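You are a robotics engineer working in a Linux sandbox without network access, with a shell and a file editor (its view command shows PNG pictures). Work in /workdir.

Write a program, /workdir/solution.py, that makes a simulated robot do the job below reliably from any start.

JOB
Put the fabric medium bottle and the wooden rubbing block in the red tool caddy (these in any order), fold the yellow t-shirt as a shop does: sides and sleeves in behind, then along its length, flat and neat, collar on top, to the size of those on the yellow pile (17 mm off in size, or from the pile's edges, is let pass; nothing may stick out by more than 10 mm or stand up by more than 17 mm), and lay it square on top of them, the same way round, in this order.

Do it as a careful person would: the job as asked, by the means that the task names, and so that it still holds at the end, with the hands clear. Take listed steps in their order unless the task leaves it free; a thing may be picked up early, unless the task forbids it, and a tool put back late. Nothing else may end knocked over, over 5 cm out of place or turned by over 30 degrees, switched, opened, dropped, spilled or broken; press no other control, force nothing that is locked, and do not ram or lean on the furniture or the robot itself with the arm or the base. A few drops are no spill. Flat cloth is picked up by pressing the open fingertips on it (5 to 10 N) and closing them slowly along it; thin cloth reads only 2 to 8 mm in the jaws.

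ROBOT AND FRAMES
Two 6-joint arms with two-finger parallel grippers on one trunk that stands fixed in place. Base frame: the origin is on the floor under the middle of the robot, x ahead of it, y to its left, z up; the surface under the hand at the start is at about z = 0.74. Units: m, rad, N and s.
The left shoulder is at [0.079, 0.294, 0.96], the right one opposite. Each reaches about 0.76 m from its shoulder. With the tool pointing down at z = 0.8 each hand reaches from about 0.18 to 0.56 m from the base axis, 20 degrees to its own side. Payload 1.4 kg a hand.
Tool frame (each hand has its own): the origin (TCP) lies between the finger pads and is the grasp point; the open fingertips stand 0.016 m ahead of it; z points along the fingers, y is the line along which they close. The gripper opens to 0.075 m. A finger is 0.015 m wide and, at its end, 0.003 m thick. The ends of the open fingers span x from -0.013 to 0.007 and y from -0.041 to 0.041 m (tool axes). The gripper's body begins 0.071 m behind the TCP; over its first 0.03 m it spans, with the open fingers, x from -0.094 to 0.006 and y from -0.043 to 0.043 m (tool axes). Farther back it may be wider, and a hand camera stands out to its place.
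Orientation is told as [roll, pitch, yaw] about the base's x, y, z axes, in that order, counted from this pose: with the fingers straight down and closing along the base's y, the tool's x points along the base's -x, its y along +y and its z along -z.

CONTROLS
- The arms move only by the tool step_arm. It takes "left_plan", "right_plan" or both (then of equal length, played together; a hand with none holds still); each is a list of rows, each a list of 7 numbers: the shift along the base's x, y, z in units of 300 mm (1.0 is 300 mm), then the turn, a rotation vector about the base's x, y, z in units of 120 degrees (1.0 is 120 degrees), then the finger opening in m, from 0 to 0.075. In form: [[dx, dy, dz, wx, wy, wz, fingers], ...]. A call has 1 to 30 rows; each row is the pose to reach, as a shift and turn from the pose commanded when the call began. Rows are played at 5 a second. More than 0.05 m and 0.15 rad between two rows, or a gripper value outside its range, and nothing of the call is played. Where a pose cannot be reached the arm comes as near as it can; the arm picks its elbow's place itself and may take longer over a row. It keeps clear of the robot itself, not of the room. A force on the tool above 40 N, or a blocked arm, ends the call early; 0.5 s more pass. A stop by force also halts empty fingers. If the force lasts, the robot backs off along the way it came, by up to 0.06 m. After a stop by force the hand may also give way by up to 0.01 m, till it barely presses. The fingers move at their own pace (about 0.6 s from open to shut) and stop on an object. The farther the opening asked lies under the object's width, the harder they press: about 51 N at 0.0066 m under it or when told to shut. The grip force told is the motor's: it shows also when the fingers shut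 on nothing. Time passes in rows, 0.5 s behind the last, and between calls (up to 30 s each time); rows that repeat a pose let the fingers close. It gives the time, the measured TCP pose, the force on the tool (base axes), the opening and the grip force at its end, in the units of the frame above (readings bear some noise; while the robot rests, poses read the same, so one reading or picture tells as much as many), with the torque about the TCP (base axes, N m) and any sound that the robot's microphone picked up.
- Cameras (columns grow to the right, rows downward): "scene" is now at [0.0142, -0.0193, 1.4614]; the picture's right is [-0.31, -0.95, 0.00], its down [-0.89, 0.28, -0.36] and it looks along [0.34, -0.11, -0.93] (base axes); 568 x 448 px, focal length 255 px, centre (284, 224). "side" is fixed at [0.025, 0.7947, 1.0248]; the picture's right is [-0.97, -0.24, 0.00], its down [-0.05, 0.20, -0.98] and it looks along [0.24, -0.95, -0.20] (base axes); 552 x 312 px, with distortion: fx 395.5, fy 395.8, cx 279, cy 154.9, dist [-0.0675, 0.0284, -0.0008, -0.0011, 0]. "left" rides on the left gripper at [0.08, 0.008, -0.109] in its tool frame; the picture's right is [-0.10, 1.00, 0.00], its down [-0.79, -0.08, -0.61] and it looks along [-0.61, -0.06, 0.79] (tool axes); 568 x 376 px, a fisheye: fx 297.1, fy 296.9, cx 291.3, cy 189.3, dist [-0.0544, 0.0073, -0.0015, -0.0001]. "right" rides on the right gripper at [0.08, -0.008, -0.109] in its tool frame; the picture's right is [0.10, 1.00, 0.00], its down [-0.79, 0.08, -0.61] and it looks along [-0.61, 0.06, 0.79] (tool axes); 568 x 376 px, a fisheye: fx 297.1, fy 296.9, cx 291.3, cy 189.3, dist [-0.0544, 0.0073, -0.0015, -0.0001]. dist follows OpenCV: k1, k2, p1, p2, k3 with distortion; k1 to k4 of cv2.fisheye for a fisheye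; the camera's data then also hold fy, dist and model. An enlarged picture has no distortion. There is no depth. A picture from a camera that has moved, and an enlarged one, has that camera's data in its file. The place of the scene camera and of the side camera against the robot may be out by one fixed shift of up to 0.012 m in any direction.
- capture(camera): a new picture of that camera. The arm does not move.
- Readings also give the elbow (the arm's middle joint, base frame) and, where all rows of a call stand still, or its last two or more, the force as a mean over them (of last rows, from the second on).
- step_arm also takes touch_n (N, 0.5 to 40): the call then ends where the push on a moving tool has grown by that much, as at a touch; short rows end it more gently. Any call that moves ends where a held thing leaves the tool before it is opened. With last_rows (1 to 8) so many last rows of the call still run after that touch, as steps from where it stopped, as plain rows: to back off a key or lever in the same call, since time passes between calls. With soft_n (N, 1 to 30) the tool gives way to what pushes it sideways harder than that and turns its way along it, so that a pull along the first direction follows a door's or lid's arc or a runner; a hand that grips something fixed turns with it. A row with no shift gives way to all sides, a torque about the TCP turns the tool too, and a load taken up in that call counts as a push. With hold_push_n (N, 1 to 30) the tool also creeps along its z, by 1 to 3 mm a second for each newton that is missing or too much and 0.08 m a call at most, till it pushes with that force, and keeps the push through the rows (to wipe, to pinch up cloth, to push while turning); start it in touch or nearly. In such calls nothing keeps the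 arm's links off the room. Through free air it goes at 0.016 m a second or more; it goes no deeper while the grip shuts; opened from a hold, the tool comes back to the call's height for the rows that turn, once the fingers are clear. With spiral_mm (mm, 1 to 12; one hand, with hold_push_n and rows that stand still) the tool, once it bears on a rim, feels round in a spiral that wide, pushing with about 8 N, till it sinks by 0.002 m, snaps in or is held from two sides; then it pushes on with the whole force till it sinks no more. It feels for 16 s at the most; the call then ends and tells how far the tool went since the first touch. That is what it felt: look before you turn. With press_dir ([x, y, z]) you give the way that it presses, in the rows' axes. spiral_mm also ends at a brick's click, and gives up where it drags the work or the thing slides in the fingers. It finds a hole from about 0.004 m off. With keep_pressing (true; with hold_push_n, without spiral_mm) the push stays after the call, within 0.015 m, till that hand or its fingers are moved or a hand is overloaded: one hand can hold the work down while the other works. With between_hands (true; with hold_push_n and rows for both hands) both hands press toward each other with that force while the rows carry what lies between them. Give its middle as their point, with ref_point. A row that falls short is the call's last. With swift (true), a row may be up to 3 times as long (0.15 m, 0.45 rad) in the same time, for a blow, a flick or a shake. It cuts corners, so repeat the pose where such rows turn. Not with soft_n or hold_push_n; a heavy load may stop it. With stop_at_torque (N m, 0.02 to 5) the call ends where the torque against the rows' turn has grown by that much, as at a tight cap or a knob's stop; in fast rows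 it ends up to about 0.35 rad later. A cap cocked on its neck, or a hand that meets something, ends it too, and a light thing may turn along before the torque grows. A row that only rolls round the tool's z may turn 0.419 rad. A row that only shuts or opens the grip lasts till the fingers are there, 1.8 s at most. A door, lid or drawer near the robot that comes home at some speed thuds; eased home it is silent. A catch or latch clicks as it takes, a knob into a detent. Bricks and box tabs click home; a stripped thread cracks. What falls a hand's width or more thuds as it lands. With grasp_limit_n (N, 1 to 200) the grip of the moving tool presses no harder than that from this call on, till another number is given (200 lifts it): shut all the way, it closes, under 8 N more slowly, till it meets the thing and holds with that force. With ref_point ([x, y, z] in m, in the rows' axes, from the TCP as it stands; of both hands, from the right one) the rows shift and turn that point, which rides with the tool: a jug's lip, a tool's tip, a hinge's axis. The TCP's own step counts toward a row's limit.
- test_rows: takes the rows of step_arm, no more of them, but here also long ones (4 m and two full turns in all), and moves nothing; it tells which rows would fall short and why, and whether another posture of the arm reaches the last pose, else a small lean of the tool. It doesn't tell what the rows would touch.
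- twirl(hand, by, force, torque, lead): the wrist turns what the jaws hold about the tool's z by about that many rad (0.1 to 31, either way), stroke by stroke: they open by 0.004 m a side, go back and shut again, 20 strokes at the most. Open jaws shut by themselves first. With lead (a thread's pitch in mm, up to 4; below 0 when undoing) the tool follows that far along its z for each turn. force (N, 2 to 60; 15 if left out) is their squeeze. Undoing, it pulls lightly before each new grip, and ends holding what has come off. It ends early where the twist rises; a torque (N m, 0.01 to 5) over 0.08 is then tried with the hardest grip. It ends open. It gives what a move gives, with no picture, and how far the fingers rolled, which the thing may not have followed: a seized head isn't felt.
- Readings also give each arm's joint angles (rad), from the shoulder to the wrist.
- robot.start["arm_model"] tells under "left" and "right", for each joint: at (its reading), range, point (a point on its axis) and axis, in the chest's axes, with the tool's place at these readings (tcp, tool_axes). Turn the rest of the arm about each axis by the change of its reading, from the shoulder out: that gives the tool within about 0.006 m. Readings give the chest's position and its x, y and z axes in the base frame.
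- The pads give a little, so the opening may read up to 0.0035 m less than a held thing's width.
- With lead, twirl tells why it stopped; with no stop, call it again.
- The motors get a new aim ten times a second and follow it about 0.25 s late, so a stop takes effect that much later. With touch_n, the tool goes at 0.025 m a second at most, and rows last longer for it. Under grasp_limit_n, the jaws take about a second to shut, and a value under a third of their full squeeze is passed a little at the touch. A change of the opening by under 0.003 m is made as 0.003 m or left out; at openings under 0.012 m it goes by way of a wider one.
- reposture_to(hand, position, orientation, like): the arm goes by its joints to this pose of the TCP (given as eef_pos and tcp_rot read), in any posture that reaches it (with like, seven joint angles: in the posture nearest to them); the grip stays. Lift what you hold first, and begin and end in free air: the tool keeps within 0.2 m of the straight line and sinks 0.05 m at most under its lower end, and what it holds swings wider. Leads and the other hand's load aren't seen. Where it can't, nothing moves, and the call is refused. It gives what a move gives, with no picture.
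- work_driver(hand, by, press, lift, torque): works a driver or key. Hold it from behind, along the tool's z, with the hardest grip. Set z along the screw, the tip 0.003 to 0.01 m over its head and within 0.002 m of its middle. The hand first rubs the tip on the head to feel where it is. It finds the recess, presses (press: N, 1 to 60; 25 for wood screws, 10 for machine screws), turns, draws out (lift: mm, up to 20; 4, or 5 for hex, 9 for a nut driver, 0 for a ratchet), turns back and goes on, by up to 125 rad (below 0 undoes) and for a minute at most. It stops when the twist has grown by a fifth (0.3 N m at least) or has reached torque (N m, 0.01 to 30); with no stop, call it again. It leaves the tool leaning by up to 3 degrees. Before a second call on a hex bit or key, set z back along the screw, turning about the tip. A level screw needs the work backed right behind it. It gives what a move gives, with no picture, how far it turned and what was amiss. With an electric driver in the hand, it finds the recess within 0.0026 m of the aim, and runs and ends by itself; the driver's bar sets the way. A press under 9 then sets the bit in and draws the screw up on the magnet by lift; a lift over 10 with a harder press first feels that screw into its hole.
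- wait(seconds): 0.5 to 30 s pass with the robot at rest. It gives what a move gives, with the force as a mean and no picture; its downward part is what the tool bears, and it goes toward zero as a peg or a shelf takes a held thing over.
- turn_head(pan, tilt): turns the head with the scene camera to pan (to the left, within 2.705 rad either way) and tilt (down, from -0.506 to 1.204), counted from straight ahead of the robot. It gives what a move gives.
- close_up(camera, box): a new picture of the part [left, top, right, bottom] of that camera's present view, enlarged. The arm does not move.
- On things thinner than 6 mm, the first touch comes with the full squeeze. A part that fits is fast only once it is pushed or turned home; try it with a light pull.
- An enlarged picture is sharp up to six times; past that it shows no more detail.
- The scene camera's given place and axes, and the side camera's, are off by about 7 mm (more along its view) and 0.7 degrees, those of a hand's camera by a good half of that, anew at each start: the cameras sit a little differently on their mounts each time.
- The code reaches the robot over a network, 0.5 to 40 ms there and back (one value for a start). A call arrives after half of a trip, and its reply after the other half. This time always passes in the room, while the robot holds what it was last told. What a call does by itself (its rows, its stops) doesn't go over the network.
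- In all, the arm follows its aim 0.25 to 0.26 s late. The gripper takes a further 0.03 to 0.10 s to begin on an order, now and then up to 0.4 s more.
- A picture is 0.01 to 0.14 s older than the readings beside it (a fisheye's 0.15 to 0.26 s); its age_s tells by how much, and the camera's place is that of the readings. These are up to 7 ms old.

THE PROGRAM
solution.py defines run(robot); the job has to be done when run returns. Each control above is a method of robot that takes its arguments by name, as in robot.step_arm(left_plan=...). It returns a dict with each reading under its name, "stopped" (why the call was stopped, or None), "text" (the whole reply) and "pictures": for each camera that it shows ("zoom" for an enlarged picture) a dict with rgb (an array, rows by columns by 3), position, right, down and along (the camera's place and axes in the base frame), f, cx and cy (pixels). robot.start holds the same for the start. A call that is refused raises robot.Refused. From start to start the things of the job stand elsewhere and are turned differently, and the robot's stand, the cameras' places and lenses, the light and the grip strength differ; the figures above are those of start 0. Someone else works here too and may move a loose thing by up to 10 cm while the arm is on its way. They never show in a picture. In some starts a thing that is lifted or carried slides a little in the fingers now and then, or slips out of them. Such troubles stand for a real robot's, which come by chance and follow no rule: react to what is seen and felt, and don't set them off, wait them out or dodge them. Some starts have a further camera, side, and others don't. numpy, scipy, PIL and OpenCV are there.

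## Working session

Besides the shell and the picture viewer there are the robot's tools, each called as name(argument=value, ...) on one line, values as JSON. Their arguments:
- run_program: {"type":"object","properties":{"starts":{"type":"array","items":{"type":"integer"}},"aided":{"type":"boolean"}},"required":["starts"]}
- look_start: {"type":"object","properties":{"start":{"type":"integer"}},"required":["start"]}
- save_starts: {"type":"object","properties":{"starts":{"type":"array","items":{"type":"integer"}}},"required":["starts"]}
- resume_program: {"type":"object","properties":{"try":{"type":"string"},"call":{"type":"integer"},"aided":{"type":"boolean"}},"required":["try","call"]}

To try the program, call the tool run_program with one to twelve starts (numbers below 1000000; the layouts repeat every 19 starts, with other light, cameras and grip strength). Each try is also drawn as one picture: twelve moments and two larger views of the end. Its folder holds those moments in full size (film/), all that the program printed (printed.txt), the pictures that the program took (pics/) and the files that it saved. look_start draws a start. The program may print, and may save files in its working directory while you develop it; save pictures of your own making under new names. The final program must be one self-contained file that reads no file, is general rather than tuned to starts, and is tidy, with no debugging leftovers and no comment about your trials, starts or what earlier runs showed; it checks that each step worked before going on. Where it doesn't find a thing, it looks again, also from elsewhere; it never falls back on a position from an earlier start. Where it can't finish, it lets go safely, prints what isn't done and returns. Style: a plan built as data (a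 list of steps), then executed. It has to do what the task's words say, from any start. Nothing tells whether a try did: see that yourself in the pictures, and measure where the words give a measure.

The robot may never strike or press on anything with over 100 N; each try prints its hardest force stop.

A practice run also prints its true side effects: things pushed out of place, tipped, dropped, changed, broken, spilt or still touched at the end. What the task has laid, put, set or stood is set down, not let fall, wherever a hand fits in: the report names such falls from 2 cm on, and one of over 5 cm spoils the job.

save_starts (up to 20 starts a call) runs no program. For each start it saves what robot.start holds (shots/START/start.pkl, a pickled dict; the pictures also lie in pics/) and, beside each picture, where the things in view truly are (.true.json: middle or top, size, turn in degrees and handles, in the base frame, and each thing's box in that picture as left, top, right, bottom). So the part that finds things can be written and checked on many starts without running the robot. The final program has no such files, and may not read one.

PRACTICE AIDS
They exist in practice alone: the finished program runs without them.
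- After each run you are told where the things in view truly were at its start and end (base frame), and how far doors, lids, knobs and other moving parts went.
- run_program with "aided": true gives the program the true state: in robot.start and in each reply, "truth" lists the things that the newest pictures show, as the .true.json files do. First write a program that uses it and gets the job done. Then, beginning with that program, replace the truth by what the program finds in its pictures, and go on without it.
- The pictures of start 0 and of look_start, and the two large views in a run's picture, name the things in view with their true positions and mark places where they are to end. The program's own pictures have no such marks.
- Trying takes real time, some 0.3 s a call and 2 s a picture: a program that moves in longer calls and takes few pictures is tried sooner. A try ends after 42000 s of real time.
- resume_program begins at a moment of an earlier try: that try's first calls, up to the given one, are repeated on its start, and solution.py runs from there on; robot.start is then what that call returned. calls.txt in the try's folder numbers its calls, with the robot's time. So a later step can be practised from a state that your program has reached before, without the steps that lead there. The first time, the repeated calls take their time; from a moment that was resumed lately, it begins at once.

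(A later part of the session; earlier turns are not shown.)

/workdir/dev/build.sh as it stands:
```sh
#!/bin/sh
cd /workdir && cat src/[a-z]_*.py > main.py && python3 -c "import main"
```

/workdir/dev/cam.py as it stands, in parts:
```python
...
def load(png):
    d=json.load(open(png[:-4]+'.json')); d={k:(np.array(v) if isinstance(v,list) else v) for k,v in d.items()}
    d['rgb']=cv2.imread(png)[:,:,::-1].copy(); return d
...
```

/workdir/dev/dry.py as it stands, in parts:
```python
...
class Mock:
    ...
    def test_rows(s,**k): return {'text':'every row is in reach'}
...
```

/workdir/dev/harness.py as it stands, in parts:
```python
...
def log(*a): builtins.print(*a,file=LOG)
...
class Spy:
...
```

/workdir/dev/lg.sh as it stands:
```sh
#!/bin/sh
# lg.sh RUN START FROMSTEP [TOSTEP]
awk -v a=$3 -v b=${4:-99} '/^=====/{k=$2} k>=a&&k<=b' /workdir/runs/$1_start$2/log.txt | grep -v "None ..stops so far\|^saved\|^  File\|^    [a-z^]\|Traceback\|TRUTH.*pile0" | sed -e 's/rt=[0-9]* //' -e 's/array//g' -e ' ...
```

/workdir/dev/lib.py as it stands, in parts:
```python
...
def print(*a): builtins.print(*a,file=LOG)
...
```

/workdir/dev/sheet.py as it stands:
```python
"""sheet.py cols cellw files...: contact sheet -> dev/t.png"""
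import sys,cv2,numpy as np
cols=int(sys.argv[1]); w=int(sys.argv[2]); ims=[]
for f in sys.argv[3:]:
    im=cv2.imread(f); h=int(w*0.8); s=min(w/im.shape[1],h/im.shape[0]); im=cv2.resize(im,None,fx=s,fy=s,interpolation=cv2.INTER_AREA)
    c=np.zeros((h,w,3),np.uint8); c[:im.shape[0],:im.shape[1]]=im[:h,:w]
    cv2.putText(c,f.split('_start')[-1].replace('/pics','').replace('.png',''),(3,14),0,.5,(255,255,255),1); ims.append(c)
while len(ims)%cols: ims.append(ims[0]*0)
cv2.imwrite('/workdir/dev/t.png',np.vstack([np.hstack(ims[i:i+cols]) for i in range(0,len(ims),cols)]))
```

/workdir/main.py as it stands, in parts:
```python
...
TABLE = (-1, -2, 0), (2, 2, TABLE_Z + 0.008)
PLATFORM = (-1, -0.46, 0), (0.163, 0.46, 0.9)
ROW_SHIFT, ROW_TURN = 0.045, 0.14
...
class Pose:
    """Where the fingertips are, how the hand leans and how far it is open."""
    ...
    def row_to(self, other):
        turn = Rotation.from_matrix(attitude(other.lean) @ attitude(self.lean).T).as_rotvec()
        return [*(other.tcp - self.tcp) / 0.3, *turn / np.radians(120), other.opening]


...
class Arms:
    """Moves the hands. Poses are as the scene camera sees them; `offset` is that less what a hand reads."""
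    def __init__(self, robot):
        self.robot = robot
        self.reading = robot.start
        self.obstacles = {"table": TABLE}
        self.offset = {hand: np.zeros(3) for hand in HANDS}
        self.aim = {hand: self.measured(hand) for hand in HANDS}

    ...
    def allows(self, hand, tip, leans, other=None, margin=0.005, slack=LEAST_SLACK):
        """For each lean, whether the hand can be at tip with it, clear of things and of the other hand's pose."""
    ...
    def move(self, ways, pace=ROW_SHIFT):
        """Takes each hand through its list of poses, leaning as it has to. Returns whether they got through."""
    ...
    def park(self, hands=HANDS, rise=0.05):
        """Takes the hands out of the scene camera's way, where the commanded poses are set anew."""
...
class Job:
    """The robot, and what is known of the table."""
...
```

View /workdir/runs/019_start14/film.png

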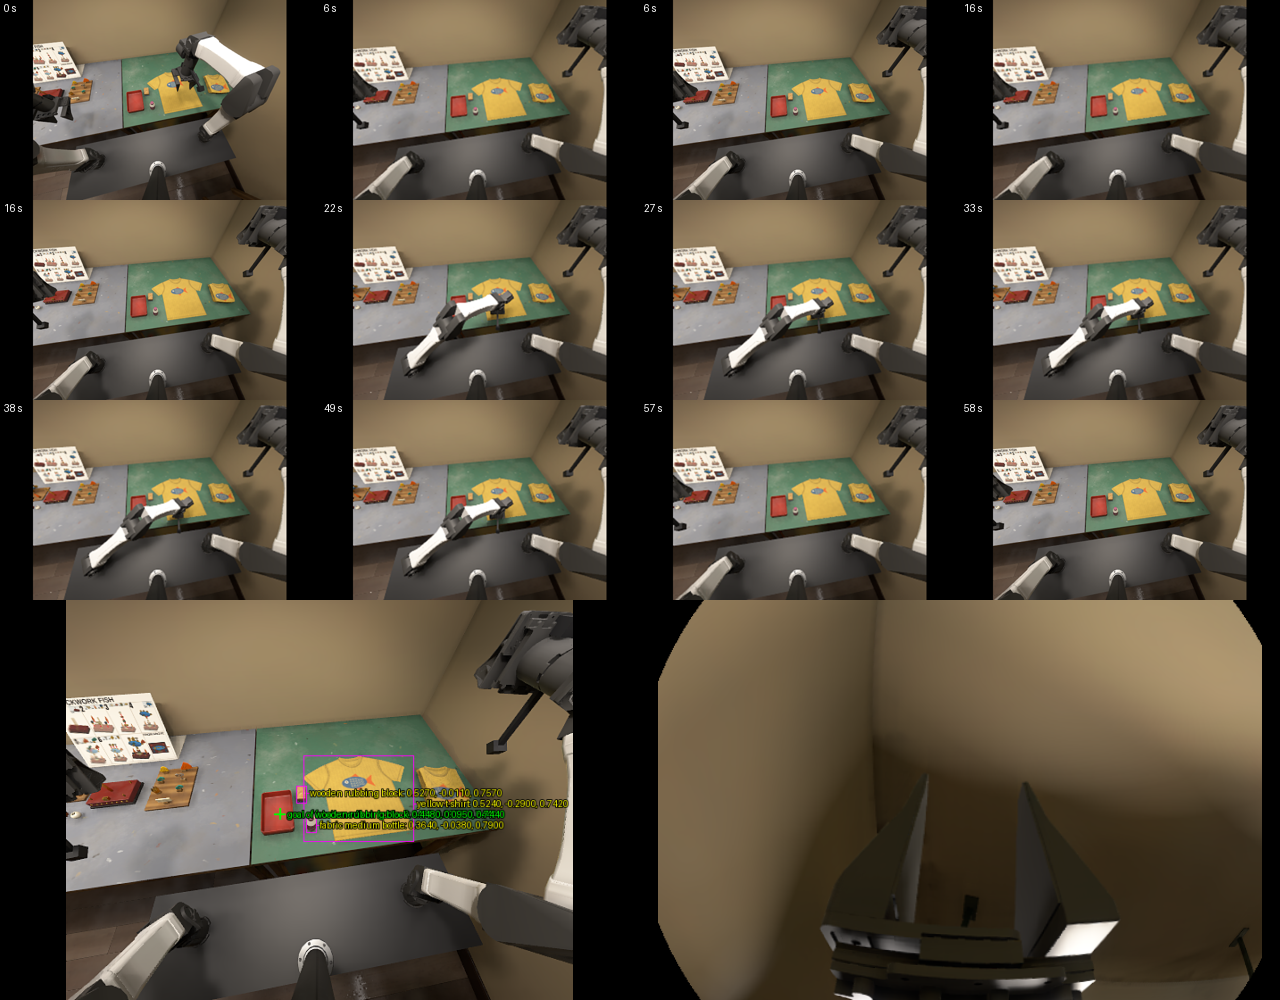

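```bash
cd /workdir; cp solution.py dev/sol019.py; cat > solution.py <<'E'
import sys; sys.path.insert(0,'/workdir/dev')
from harness import *
import re
def run(robot):
    spy=Spy(robot); job=M.Job(spy); spy.job=job; a=job.arms
    a.park(rise=0.0)
    for y in (-.187,-.05):
      a.move({'left':[M.Pose(np.array([.34,y,.9]),(0,20,0),.045)]})
      for yaw,pitch in ((0,0),(0,10),(0,20),(0,30),(-18,20),(-36,20)):
        out=[]
        for x in np.arange(.22,.345,.01):
            zs=np.arange(.90,.725,-.01)
            rows=[a.aim['left'].row_to(M.Pose(np.array([x,y,z]),(yaw,pitch,0),.045)) for z in zs]
            t=robot.test_rows(left_plan=rows)['text']
            if 'fall short' in t:
                m=re.search(r'row (\d+): ([^;]*)',t); 
                out.append(f"{x:.2f}:{zs[int(m.group(1))-1]:.2f}{'B' if 'body' in m.group(2) else 'r'}")
                last=t
        log('y',y,'yaw',yaw,'pitch',pitch,' '.join(out))
    log(last)
E
```

```text
(no output)
```

run_program(starts=[14], aided=true)

```text
start 14: the program ran to its end; ended at 17 s after 164 calls; force stops 0; side effects: none; picture: runs/020_start14/film.png
truly, at the start (base frame, m): fabric medium bottle middle [0.364, -0.038, 0.79], turned -62.0 degrees; tool caddy top [0.448, 0.095, 0.744], turned -90.0 degrees; wooden rubbing block middle [0.527, -0.011, 0.757], turned -94.0 degrees; yellow t-shirt middle [0.524, -0.29, 0.742], its own corners (two of the hem, then the upper outer ends) [[0.293, -0.123, 0.742], [0.293, -0.456, 0.742], [0.639, -0.542, 0.743], [0.639, -0.038, 0.743]], the middle of its top edge [0.727, -0.29, 0.742], 100% lying open; title plaque middle [0.568, 0.575, 0.767], turned -90.0 degrees; flank fin middle [0.628, 0.524, 0.771], turned -90.0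 degrees; red tool caddy middle [0.448, 0.095, 0.76], turned -90.0 degrees; little crown middle [0.628, 0.625, 0.771], turned -90.0 degrees
truly, at the end (base frame, m): fabric medium bottle middle [0.364, -0.038, 0.79], turned -62.0 degrees; tool caddy top [0.448, 0.095, 0.744], turned -90.0 degrees; wooden rubbing block middle [0.527, -0.011, 0.757], turned -94.0 degrees; yellow t-shirt middle [0.524, -0.29, 0.742], its own corners (two of the hem, then the upper outer ends) [[0.293, -0.123, 0.742], [0.293, -0.456, 0.742], [0.639, -0.542, 0.743], [0.639, -0.038, 0.743]], the middle of its top edge [0.727, -0.29, 0.742], 100% lying open; red tool caddy middle [0.448, 0.095, 0.76], turned -90.0 degrees
```

```bash
cd /workdir; grep -v "^#" runs/020_start14/log.txt | cut -c1-400; W=170 dev/lg.sh 017 2 3 3 | head -30
```

```text
y -0.187 yaw 0 pitch 0 0.22:0.90r 0.23:0.90r 0.24:0.90r 0.25:0.90r 0.26:0.90r 0.27:0.90r 0.28:0.90r 0.29:0.90r 0.30:0.90r 0.31:0.90r 0.32:0.90r 0.33:0.90r 0.34:0.90r
y -0.187 yaw 0 pitch 10 0.22:0.90r 0.23:0.90r 0.24:0.90r 0.25:0.90r 0.26:0.90r 0.27:0.90r 0.28:0.90r 0.29:0.90r 0.30:0.90r 0.31:0.90r 0.32:0.90r 0.33:0.90r 0.34:0.90r
y -0.187 yaw 0 pitch 20 0.22:0.77B 0.23:0.90r 0.24:0.90r 0.25:0.90r 0.26:0.90r 0.27:0.90r 0.28:0.90r 0.29:0.90r 0.30:0.90r 0.31:0.90r 0.32:0.90r 0.33:0.90r 0.34:0.90r
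y -0.187 yaw 0 pitch 30 0.22:0.79B 0.23:0.79B 0.24:0.79B 0.25:0.79B 0.26:0.79B 0.27:0.79B 0.28:0.79B 0.29:0.90r 0.30:0.90r 0.31:0.90r 0.32:0.90r 0.33:0.90r 0.34:0.90r
y -0.187 yaw -18 pitch 20 0.22:0.77B 0.23:0.77B 0.24:0.77B 0.25:0.77B 0.26:0.77B 0.27:0.77B 0.28:0.90r 0.29:0.90r 0.30:0.90r 0.31:0.90r 0.32:0.90r 0.33:0.90r 0.34:0.90r
y -0.187 yaw -36 pitch 20 0.22:0.78B 0.23:0.77B 0.24:0.77B 0.25:0.77B 0.26:0.77B 0.27:0.77B 0.28:0.76B 0.31:0.90r 0.32:0.90r 0.33:0.90r 0.34:0.90r
y -0.05 yaw 0 pitch 0 0.22:0.73B 0.23:0.73B 0.24:0.73B 0.25:0.73B
y -0.05 yaw 0 pitch 10 0.22:0.75B 0.23:0.75B 0.24:0.75B 0.25:0.75B 0.26:0.75B 0.27:0.75B 0.28:0.74B 0.29:0.73B
y -0.05 yaw 0 pitch 20 0.22:0.77B 0.23:0.77B 0.24:0.77B 0.25:0.77B 0.26:0.77B 0.27:0.77B 0.28:0.77B 0.29:0.77B 0.30:0.76B 0.31:0.75B
y -0.05 yaw 0 pitch 30 0.22:0.79B 0.23:0.79B 0.24:0.79B 0.25:0.79B 0.26:0.79B 0.27:0.79B 0.28:0.79B 0.29:0.79B 0.30:0.79B 0.31:0.79B 0.32:0.79B
y -0.05 yaw -18 pitch 20 0.22:0.77B 0.23:0.77B 0.24:0.77B 0.25:0.77B 0.26:0.77B 0.27:0.77B 0.28:0.77B 0.29:0.76B 0.30:0.76B
y -0.05 yaw -36 pitch 20 0.22:0.78B 0.23:0.77B 0.24:0.77B 0.25:0.77B 0.26:0.77B 0.27:0.77B 0.28:0.76B
left hand would fall short: row 15, 16, 17, 18 (row 15: the arm would meet the robot's body; short by 0.005 m and 0.0 rad; no clear posture reaches the last pose from here; it does with the tool turned by [-0.192, 0.14, -0.087] rad about the base axes)
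===== 3 take the shirt by the hem
#72 look<locate_shirt close_up
 > register (([ 0.0001, 0.0001, -0. , -0. , -0. , -0.0001]), 1426)
#74 t=81.0 move<pinch n=16 L p=[ 0.32 -0.2009 0.8018] e=[ 6 -2 -1] lean=[-6 21 -6] F=[-3.9, 7.8, -0.7] w=0.0445 g=0.0
#75 sight<pinch capture
 > register (([ 0.0002, 0.0041, 0.0046, 0.0096, -0.0675, 0.0047]), 734)
#76 t=82.1 pinch<take_hem n=2 L p=[ 0.3102 -0.1959 0.7778] e=[0 0 0] lean=[-7 20 -4] F=[-3.3, 13.3, 4.0] w=0.0445 g=0.1
 ! None 
#77 t=83.0 settle<pinch n=1 L p=[ 0.3139 -0.1999 0.7775] e=[ 1 -2 0] lean=[-7 20 -4] F=[-3.0, 7.9, 3.6] w=0.0445 g=0.0
#78 t=84.4 touch_down<pinch n=11 L p=[ 0.3123 -0.1997 0.7561] e=[0 0 6] lean=[-7 20 -4] F=[3.0, -5.4, 6.6] w=0.0445 g=0.1
 ! None 
#79 t=85.5 grip<pinch n=1 L p=[ 0.3115 -0.2001 0.755 ] e=[-1 0 6] lean=[-6 20 -5] F=[-0.5, 5.2, 6.5] w=0.0 g=36.6
#80 t=86.3 pinch<take_hem n=1 L p=[ 0.3169 -0.2033 0.7634] e=[ 5 -4 4] lean=[-7 21 -4] F=[-4.1, 10.1, 0.0] w=0.0453 g=0.0
#82 t=87.1 move<pinch n=1 L p=[ 0.3171 -0.1956 0.7999] e=[ 3 3 -3] lean=[-6 24 -5] F=[3.4, -9.5, 0.1] w=0.0503 g=0.0
#83 sight<pinch capture
 > register (([-0.007 , -0.0056, 0.0006, 0.0218, -0.0223, -0.0096]), 666)
#84 t=88.2 pinch<take_hem n=2 L p=[ 0.3194 -0.2007 0.7705] e=[ 5 -2 3] lean=[-5 24 -3] F=[-5.0, 12.7, -0.1] w=0.0503 g=0.1
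#85 t=89.0 settle<pinch n=1 L p=[ 0.3158 -0.1952 0.7655] e=[ 5 2 -2] lean=[-6 23 -2] F=[5.6, -12.2, -1.6] w=0.0503 g=0.1
#86 t=91.1 touch_down<pinch n=11 L p=[ 0.3112 -0.1973 0.7481] e=[0 0 6] lean=[-6 22 -3] F=[5.8, -8.8, 8.0] w=0.0503 g=0.0
 ! None 
#87 t=92.3 grip<pinch n=1 L p=[ 0.311 -0.1975 0.748 ] e=[0 0 6] lean=[-6 22 -4] F=[4.9, -5.5, 8.1] w=0.0 g=38.9
#88 t=93.5 pinch<take_hem n=1 L p=[ 0.3131 -0.197 0.7515] e=[2 0 0] lean=[-6 22 -3] F=[1.2, -1.5, -0.4] w=0.0497 g=0.1
#90 t=94.6 move<pinch n=2 L p=[ 0.3187 -0.2002 0.8025] e=[ 4 -2 -1] lean=[-6 24 -6] F=[-1.4, 0.8, -2.9] w=0.0547 g=0.1
#91 sight<pinch capture
 > register (([ 0.0017, -0.0026, 0.0194, -0.0129, -0.051 , -0.0116]), 762)
#92 t=95.9 pinch<take_hem n=3 L p=[ 0.3195 -0.1967 0.7727] e=[5 2 5] lean=[-6 22 -2] F=[-4.7, 12.2, 0.1] w=0.0547 g=0.2
#93 t=96.7 settle<pinch n=1 L p=[ 0.3171 -0.1975 0.7711] e=[6 2 3] lean=[-6 22 -2] F=[3.0, -6.4, 0.8] w=0.0547 g=0.0
#94 t=98.2 touch_down<pinch n=11 L p=[ 0.3145 -0.2003 0.7479] e=[0 0 6] lean=[-6 21 -2] F=[-2.7, 12.4, 4.3] w=0.0547 g=0.1
 ! None 
#95 t=99.4 grip<pinch n=1 L p=[ 0.3144 -0.2003 0.7477] e=[0 0 6] lean=[-6 21 -2] F=[-1.7, 11.2, 6.0] w=0.0 g=40.0
```

```bash
cd /workdir; python3 dev/sheet.py 2 640 runs/019_start14/film/08_38s.png runs/019_start14/pics/000_side.png runs/019_start14/pics/053_left.png runs/019_start14/pics/061_left.png
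```

```text
(no output)
```

View /workdir/dev/t.png

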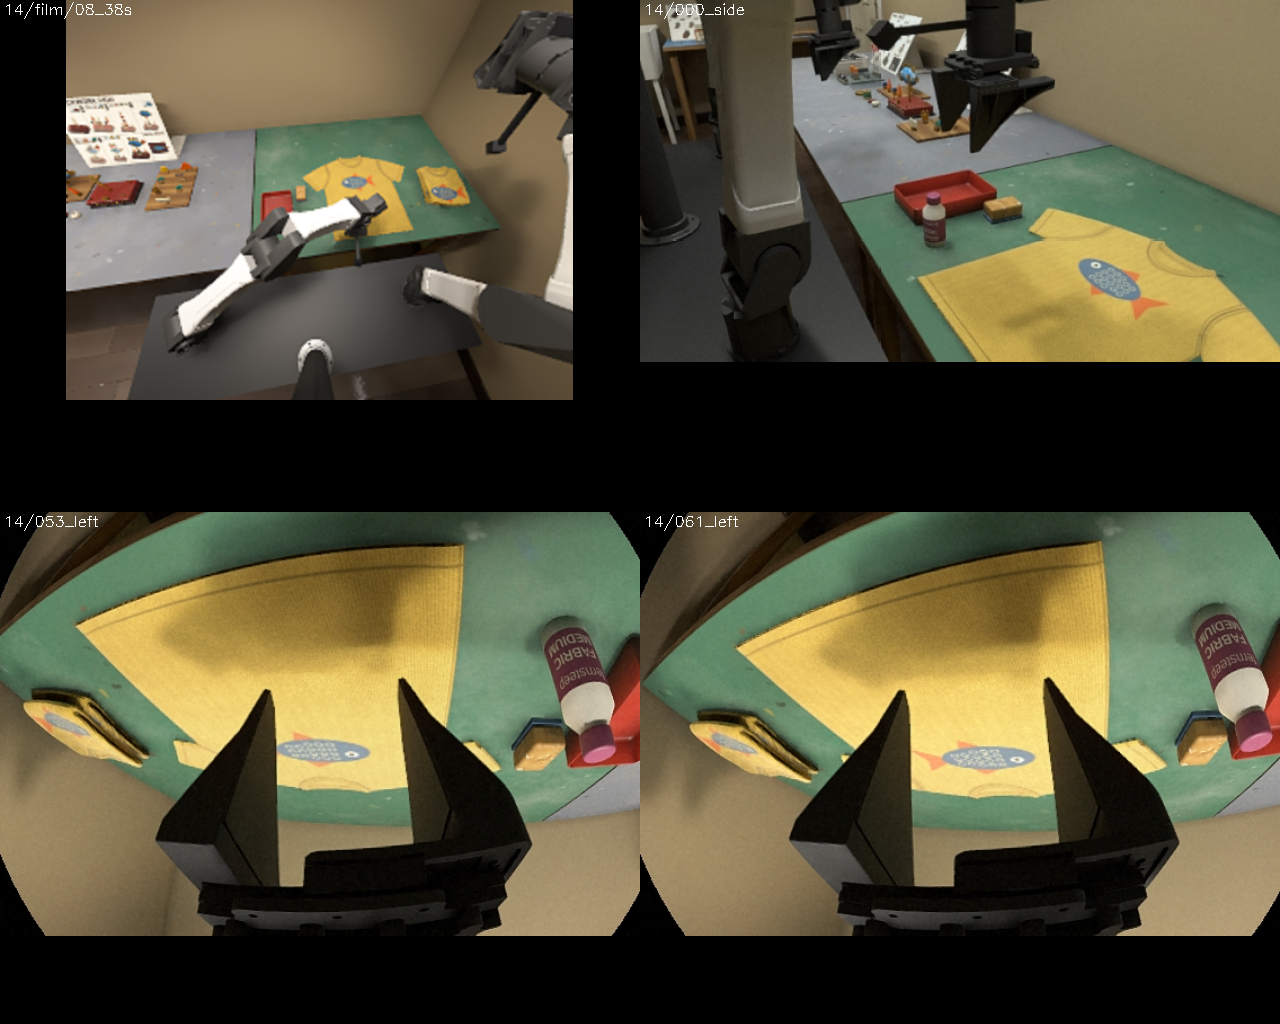

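```bash
cd /workdir
python3 - <<'E'
p='src/d_arms.py'; s=open(p).read()
s=s.replace("PLATFORM = (-1, -0.46, 0), (0.163, 0.46, 0.9)","PLATFORM = (-1, -0.46, 0), (0.178, 0.46, 0.842)")
s=s.replace('self.obstacles = {"table": TABLE}','self.obstacles = {"table": TABLE, "platform": PLATFORM}')
open(p,'w').write(s)
E
sh dev/build.sh; cat > dev/an24.py <<'E'
import sys; sys.path[:0]=['/workdir/dev','/workdir']
from main import *
import pickle
class R: start=pickle.load(open('/workdir/shots/0/start.pkl','rb'))
a=Arms(R)
for x0,yc in ((.293,-.29),(.293,-.24),(.243,-.24),(.193,-.24),(.243,-.19),(.193,-.19),(.343,-.19)):
  for off in ((0,0,0),(.015,0.005,0),(-.01,-.005,0)):
    a.offset['left']=np.array(off)
    out=[]
    for u in (.02,.035):
      for yaw in (0,-12,-24,-36,-48):
        ps=[p for p in range(-30,44,2) if a.allows('left',np.array([x0+u,yc+.092,.748]),np.array([yaw,p,-3]))[0]]
        out.append(f'{yaw}:{ps[0]}..{ps[-1]}' if ps else '-')
      out.append('|')
    print(x0,yc,off,*out)
E
python3 dev/an24.py
```

```text
0.293 -0.29 (0, 0, 0) - - - -36:20..30 -48:20..42 | - - -24:22..30 -36:22..42 -48:22..42 |
0.293 -0.29 (0.015, 0.005, 0) - - - - -48:20..34 | - - - -36:22..30 -48:20..42 |
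0.293 -0.29 (-0.01, -0.005, 0) - - - -36:20..30 -48:20..42 | - - -24:22..30 -36:22..42 -48:22..42 |
0.293 -0.24 (0, 0, 0) 0:6..12 -12:8..14 -24:8..18 -36:10..30 -48:10..42 | 0:10..20 -12:10..22 -24:10..30 -36:12..42 -48:12..42 |
0.293 -0.24 (0.015, 0.005, 0) 0:4..6 -12:6..8 -24:8..10 -36:8..16 -48:10..34 | 0:8..12 -12:10..14 -24:10..18 -36:10..30 -48:10..42 |
0.293 -0.24 (-0.01, -0.005, 0) 0:6..12 -12:8..14 -24:8..18 -36:10..30 -48:10..42 | 0:10..20 -12:10..22 -24:12..30 -36:12..42 -48:12..42 |
0.243 -0.24 (0, 0, 0) 0:-6..0 -12:0..0 -24:2..2 -36:4..4 -48:4..8 | 0:-2..2 -12:2..2 -24:4..4 -36:6..8 -48:6..14 |
0.243 -0.24 (0.015, 0.005, 0) 0:-6..0 -12:-2..0 - -36:2..2 -48:4..4 | 0:-4..0 -12:0..0 - -36:4..4 -48:6..8 |
0.243 -0.24 (-0.01, -0.005, 0) 0:-4..0 -12:0..0 -24:2..2 -36:4..4 -48:4..8 | 0:-2..2 -12:2..2 -24:4..4 -36:6..8 -48:6..14 |
0.193 -0.24 (0, 0, 0) 0:-18..0 -12:-10..0 -24:-4..0 -36:-2..0 - | 0:-14..0 -12:-6..0 -24:-2..0 -36:0..0 - |
0.193 -0.24 (0.015, 0.005, 0) 0:-18..0 -12:-10..0 -24:-6..0 - - | 0:-16..0 -12:-8..0 -24:-4..0 -36:0..0 - |
0.193 -0.24 (-0.01, -0.005, 0) 0:-16..0 -12:-10..0 -24:-4..0 -36:-2..0 - | 0:-14..0 -12:-6..0 -24:-2..0 -36:0..0 -48:0..0 |
0.243 -0.19 (0, 0, 0) 0:-22..0 -12:-14..0 -24:-10..2 -36:-8..4 -48:-6..8 | 0:-18..2 -12:-12..2 -24:-8..4 -36:-6..8 -48:-4..14 |
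0.243 -0.19 (0.015, 0.005, 0) 0:-24..0 -12:-16..0 -24:-12..0 -36:-8..2 -48:-6..4 | 0:-20..0 -12:-14..0 -24:-10..2 -36:-6..4 -48:-4..8 |
0.243 -0.19 (-0.01, -0.005, 0) 0:-20..0 -12:-14..0 -24:-10..2 -36:-8..4 -48:-6..8 | 0:-16..2 -12:-10..2 -24:-8..4 -36:-6..8 -48:-4..14 |
0.193 -0.19 (0, 0, 0) 0:-30..0 -12:-24..0 -24:-18..0 -36:-14..0 - | 0:-30..0 -12:-22..0 -24:-16..0 -36:-12..0 -48:-10..0 |
0.193 -0.19 (0.015, 0.005, 0) 0:-30..0 -12:-26..0 -24:-20..0 -36:-14..-10 - | 0:-30..0 -12:-22..0 -24:-16..0 -36:-12..0 - |
0.193 -0.19 (-0.01, -0.005, 0) 0:-30..0 -12:-24..0 -24:-18..0 -36:-14..0 - | 0:-30..0 -12:-20..0 -24:-16..0 -36:-12..0 -48:-10..0 |
0.343 -0.19 (0, 0, 0) 0:2..42 -12:4..42 -24:6..42 -36:6..42 -48:8..42 | 0:6..42 -12:6..42 -24:8..42 -36:8..42 -48:10..42 |
0.343 -0.19 (0.015, 0.005, 0) 0:0..36 -12:2..42 -24:4..42 -36:6..42 -48:6..42 | 0:4..42 -12:6..42 -24:6..42 -36:8..42 -48:8..42 |
0.343 -0.19 (-0.01, -0.005, 0) 0:4..42 -12:6..42 -24:6..42 -36:8..42 -48:8..42 | 0:6..42 -12:8..42 -24:8..42 -36:10..42 -48:10..42 |
```

```bash
cd /workdir; grep -H "grip<pinch" runs/01[5-9]_*/log.txt | sed -e 's/runs.//' -e 's/.log.txt:/ /' -e 's/rt=[0-9]* //' -e 's/grip<pinch n=1//' -e 's/  */ /g' | awk '{print}' | cut -c1-150; ls dev; grep -il "slow" dev/*.py dev/*/*.py | head
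```

```text
017_start10 #71 t=76.0 L p=[ 0.2574 -0.1103 0.7434] e=[-4 -4 6] lean=[ 0 -8 -1] F=[-3.6, 5.1, 7.1] w=0.0027 g=57.1
017_start10 #81 t=87.1 R p=[ 0.6112 -0.091 0.7472] e=[ 4 -2 6] lean=[-2 31 3] F=[-11.9, -5.1, 8.3] w=0.003 g=56.9
017_start18 #70 t=75.2 L p=[ 0.2036 -0.0031 0.7467] e=[-9 0 6] lean=[ 1 -29 0] F=[-2.5, 3.0, 9.0] w=0.0029 g=58.3
017_start18 #82 t=85.7 R p=[0.5609 0.01 0.7462] e=[ 1 -2 6] lean=[ 1 27 9] F=[-7.2, -5.3, 0.2] w=0.0 g=44.3
017_start18 #92 t=94.3 R p=[0.5638 0.0111 0.7462] e=[5 0 6] lean=[-2 33 3] F=[-4.5, -2.4, 9.6] w=0.0012 g=57.9
017_start18 #101 t=102.1 R p=[0.5677 0.0113 0.7485] e=[ 6 -2 6] lean=[-3 35 2] F=[-9.0, -6.8, 7.7] w=0.0024 g=58.3
017_start18 #135 t=154.4 L p=[ 0.4471 -0.0171 0.748 ] e=[-7 -5 6] lean=[-84 25 -1] F=[-4.2, 2.6, 7.6] w=0.0055 g=12.2
017_start18 #135 t=154.4 R p=[ 0.4412 -0.154 0.7368] e=[2 0 6] lean=[74 26 0] F=[-0.2, -0.4, 8.5] w=0.0 g=44.5
017_start18 #142 t=166.1 R p=[ 0.4432 -0.1532 0.7402] e=[4 1 6] lean=[75 27 0] F=[-1.0, -2.0, 8.5] w=0.0 g=1.0
017_start18 #149 t=174.0 R p=[ 0.4415 -0.1533 0.7431] e=[2 1 6] lean=[74 27 0] F=[-6.3, -0.1, 9.6] w=0.0 g=37.1
017_start18 #156 t=182.5 R p=[ 0.4398 -0.1506 0.7478] e=[1 4 6] lean=[74 28 1] F=[-3.0, -1.1, 7.8] w=0.0038 g=58.1
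017_start2 #79 t=85.5 L p=[ 0.3115 -0.2001 0.755 ] e=[-1 0 6] lean=[-6 20 -5] F=[-0.5, 5.2, 6.5] w=0.0 g=36.6
017_start2 #87 t=92.3 L p=[ 0.311 -0.1975 0.748 ] e=[0 0 6] lean=[-6 22 -4] F=[4.9, -5.5, 8.1] w=0.0 g=38.9
017_start2 #95 t=99.4 L p=[ 0.3144 -0.2003 0.7477] e=[0 0 6] lean=[-6 21 -2] F=[-1.7, 11.2, 6.0] w=0.0 g=40.0
017_start2 #102 t=105.8 L p=[ 0.3116 -0.1983 0.7466] e=[-2 -1 6] lean=[-6 21 -4] F=[4.6, -2.9, 6.7] w=0.0 g=38.9
017_start4 #63 t=64.0 L p=[ 0.3632 -0.0587 0.7426] e=[0 0 6] lean=[ 0 0 -1] F=[-1.2, 2.9, 8.0] w=0.0029 g=53.3
017_start4 #72 t=75.8 R p=[ 0.6048 -0.0044 0.748 ] e=[ 6 -1 6] lean=[-3 37 3] F=[-11.2, -6.4, 9.4] w=0.0025 g=52.8
017_start4 #106 t=127.0 L p=[ 0.4592 -0.0246 0.7482] e=[-4 -1 6] lean=[-86 26 -1] F=[3.9, -2.0, 8.9] w=0.0072 g=11.8
017_start4 #106 t=127.0 R p=[ 0.4524 -0.1585 0.746 ] e=[-2 3 6] lean=[73 26 1] F=[-3.1, -0.4, 8.0] w=0.0065 g=5.8
017_start9 #64 t=70.0 L p=[ 0.356 -0.1022 0.7394] e=[0 2 6] lean=[ 0 2 -2] F=[3.0, -3.0, 8.7] w=0.004 g=13.1
017_start9 #73 t=81.8 R p=[ 0.5983 -0.05 0.7483] e=[5 4 6] lean=[-2 29 2] F=[5.2, 2.7, 9.1] w=0.003 g=57.9
019_start0 #31 t=33.7 L p=[ 0.2061 -0.0539 0.7473] e=[-4 -2 6] lean=[ 1 -30 0] F=[1.7, -0.6, 7.6] w=0.0057 g=6.5
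019_start0 #48 t=52.8 R p=[ 0.5775 -0.0339 0.7463] e=[3 5 6] lean=[ 0 28 1] F=[-6.6, -3.2, 7.9] w=0.0035 g=15.1
019_start10 #32 t=29.9 L p=[ 0.2575 -0.1076 0.7446] e=[-3 -3 6] lean=[ 0 -13 -1] F=[5.0, -6.1, 9.2] w=0.003 g=57.2
019_start10 #50 t=46.1 R p=[ 0.6109 -0.0871 0.7489] e=[4 1 6] lean=[-1 28 3] F=[-7.5, -4.2, 8.1] w=0.0045 g=57.1
019_start14 #35 t=31.3 L p=[ 0.3164 -0.1875 0.7709] e=[0 0 6] lean=[-3 19 -4] F=[-4.4, 12.0, 2.1] w=0.0 g=43.8
019_start14 #42 t=37.5 L p=[ 0.3155 -0.1933 0.7482] e=[-2 -4 6] lean=[-5 18 -4] F=[2.4, 3.0, 7.6] w=0.0 g=42.0
019_start14 #49 t=44.1 L p=[ 0.3143 -0.1892 0.7466] e=[-1 -2 6] lean=[-11 18 -4] F=[2.6, 2.2, 7.2] w=0.0 g=41.8
019_start14 #56 t=50.9 L p=[ 0.3148 -0.1858 0.7477] e=[-6 0 6] lean=[-7 17 -3] F=[-0.2, 4.0, 6.9] w=0.0 g=44.0
019_start17 #31 t=29.2 L p=[ 0.2156 -0.1352 0.7459] e=[-2 1 6] lean=[ 6 -28 0] F=[-4.3, 7.8, 9.3] w=0.0031 g=49.7
019_start17 #47 t=45.7 R p=[ 0.5829 -0.1322 0.7473] e=[2 1 6] lean=[ 0 26 0] F=[-0.3, -0.3, 8.3] w=0.0059 g=5.2
019_start4 #32 t=32.6 L p=[ 0.3586 -0.0621 0.7421] e=[ 0 -5 6] lean=[ 0 0 -1] F=[-2.0, 2.5, 7.3] w=0.0019 g=12.9
019_start4 #42 t=46.0 L p=[ 0.3623 -0.0601 0.7419] e=[ 0 -6 6] lean=[ 0 -1 -2] F=[-4.6, 3.2, 7.8] w=0.0021 g=7.5
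019_start4 #52 t=55.6 L p=[ 0.3633 -0.0634 0.7424] e=[ 3 -9 6] lean=[ 1 0 -2] F=[-5.1, 5.3, 7.0] w=0.0017 g=53.0
019_start4 #68 t=71.3 R p=[ 0.6088 -0.0182 0.748 ] e=[3 0 6] lean=[-4 38 3] F=[-6.7, -3.4, 8.2] w=0.0025 g=53.4
019_start9 #31 t=31.2 L p=[ 0.349 -0.0985 0.7416] e=[-5 2 6] lean=[ 0 -1 -3] F=[5.0, -6.1, 8.2] w=0.0 g=44.7
019_start9 #41 t=45.1 L p=[ 0.3541 -0.0949 0.7432] e=[-1 5 6] lean=[ 0 -1 -3] F=[-1.0, 2.8, 8.6] w=0.0024 g=10.7
019_start9 #56 t=61.0 R p=[ 0.6102 -0.0508 0.7476] e=[6 1 6] lean=[-3 28 3] F=[-10.2, -6.0, 8.6] w=0.0036 g=58.0
__pycache__
an1.py
an10.py
an11.py
an12.py
an13.py
an14.py
an15.py
an16.py
an17.py
an2.py
an20.py
an21.py
an22.py
an23.py
an24.py
an25.py
an3.py
an4.py
an5.py
an6.py
an7.py
an8.py
an9.py
build.sh
cam.py
dry.py
dry_stubs.py
errs.pkl
grid.py
harness.py
kin.py
kin0.py
kv.py
lg.sh
lib.py
m_a.png
m_b.png
main_018.py
mock.py
mont.py
see.py
sheet.py
sol019.py
src_old
t.png
zo.py
```

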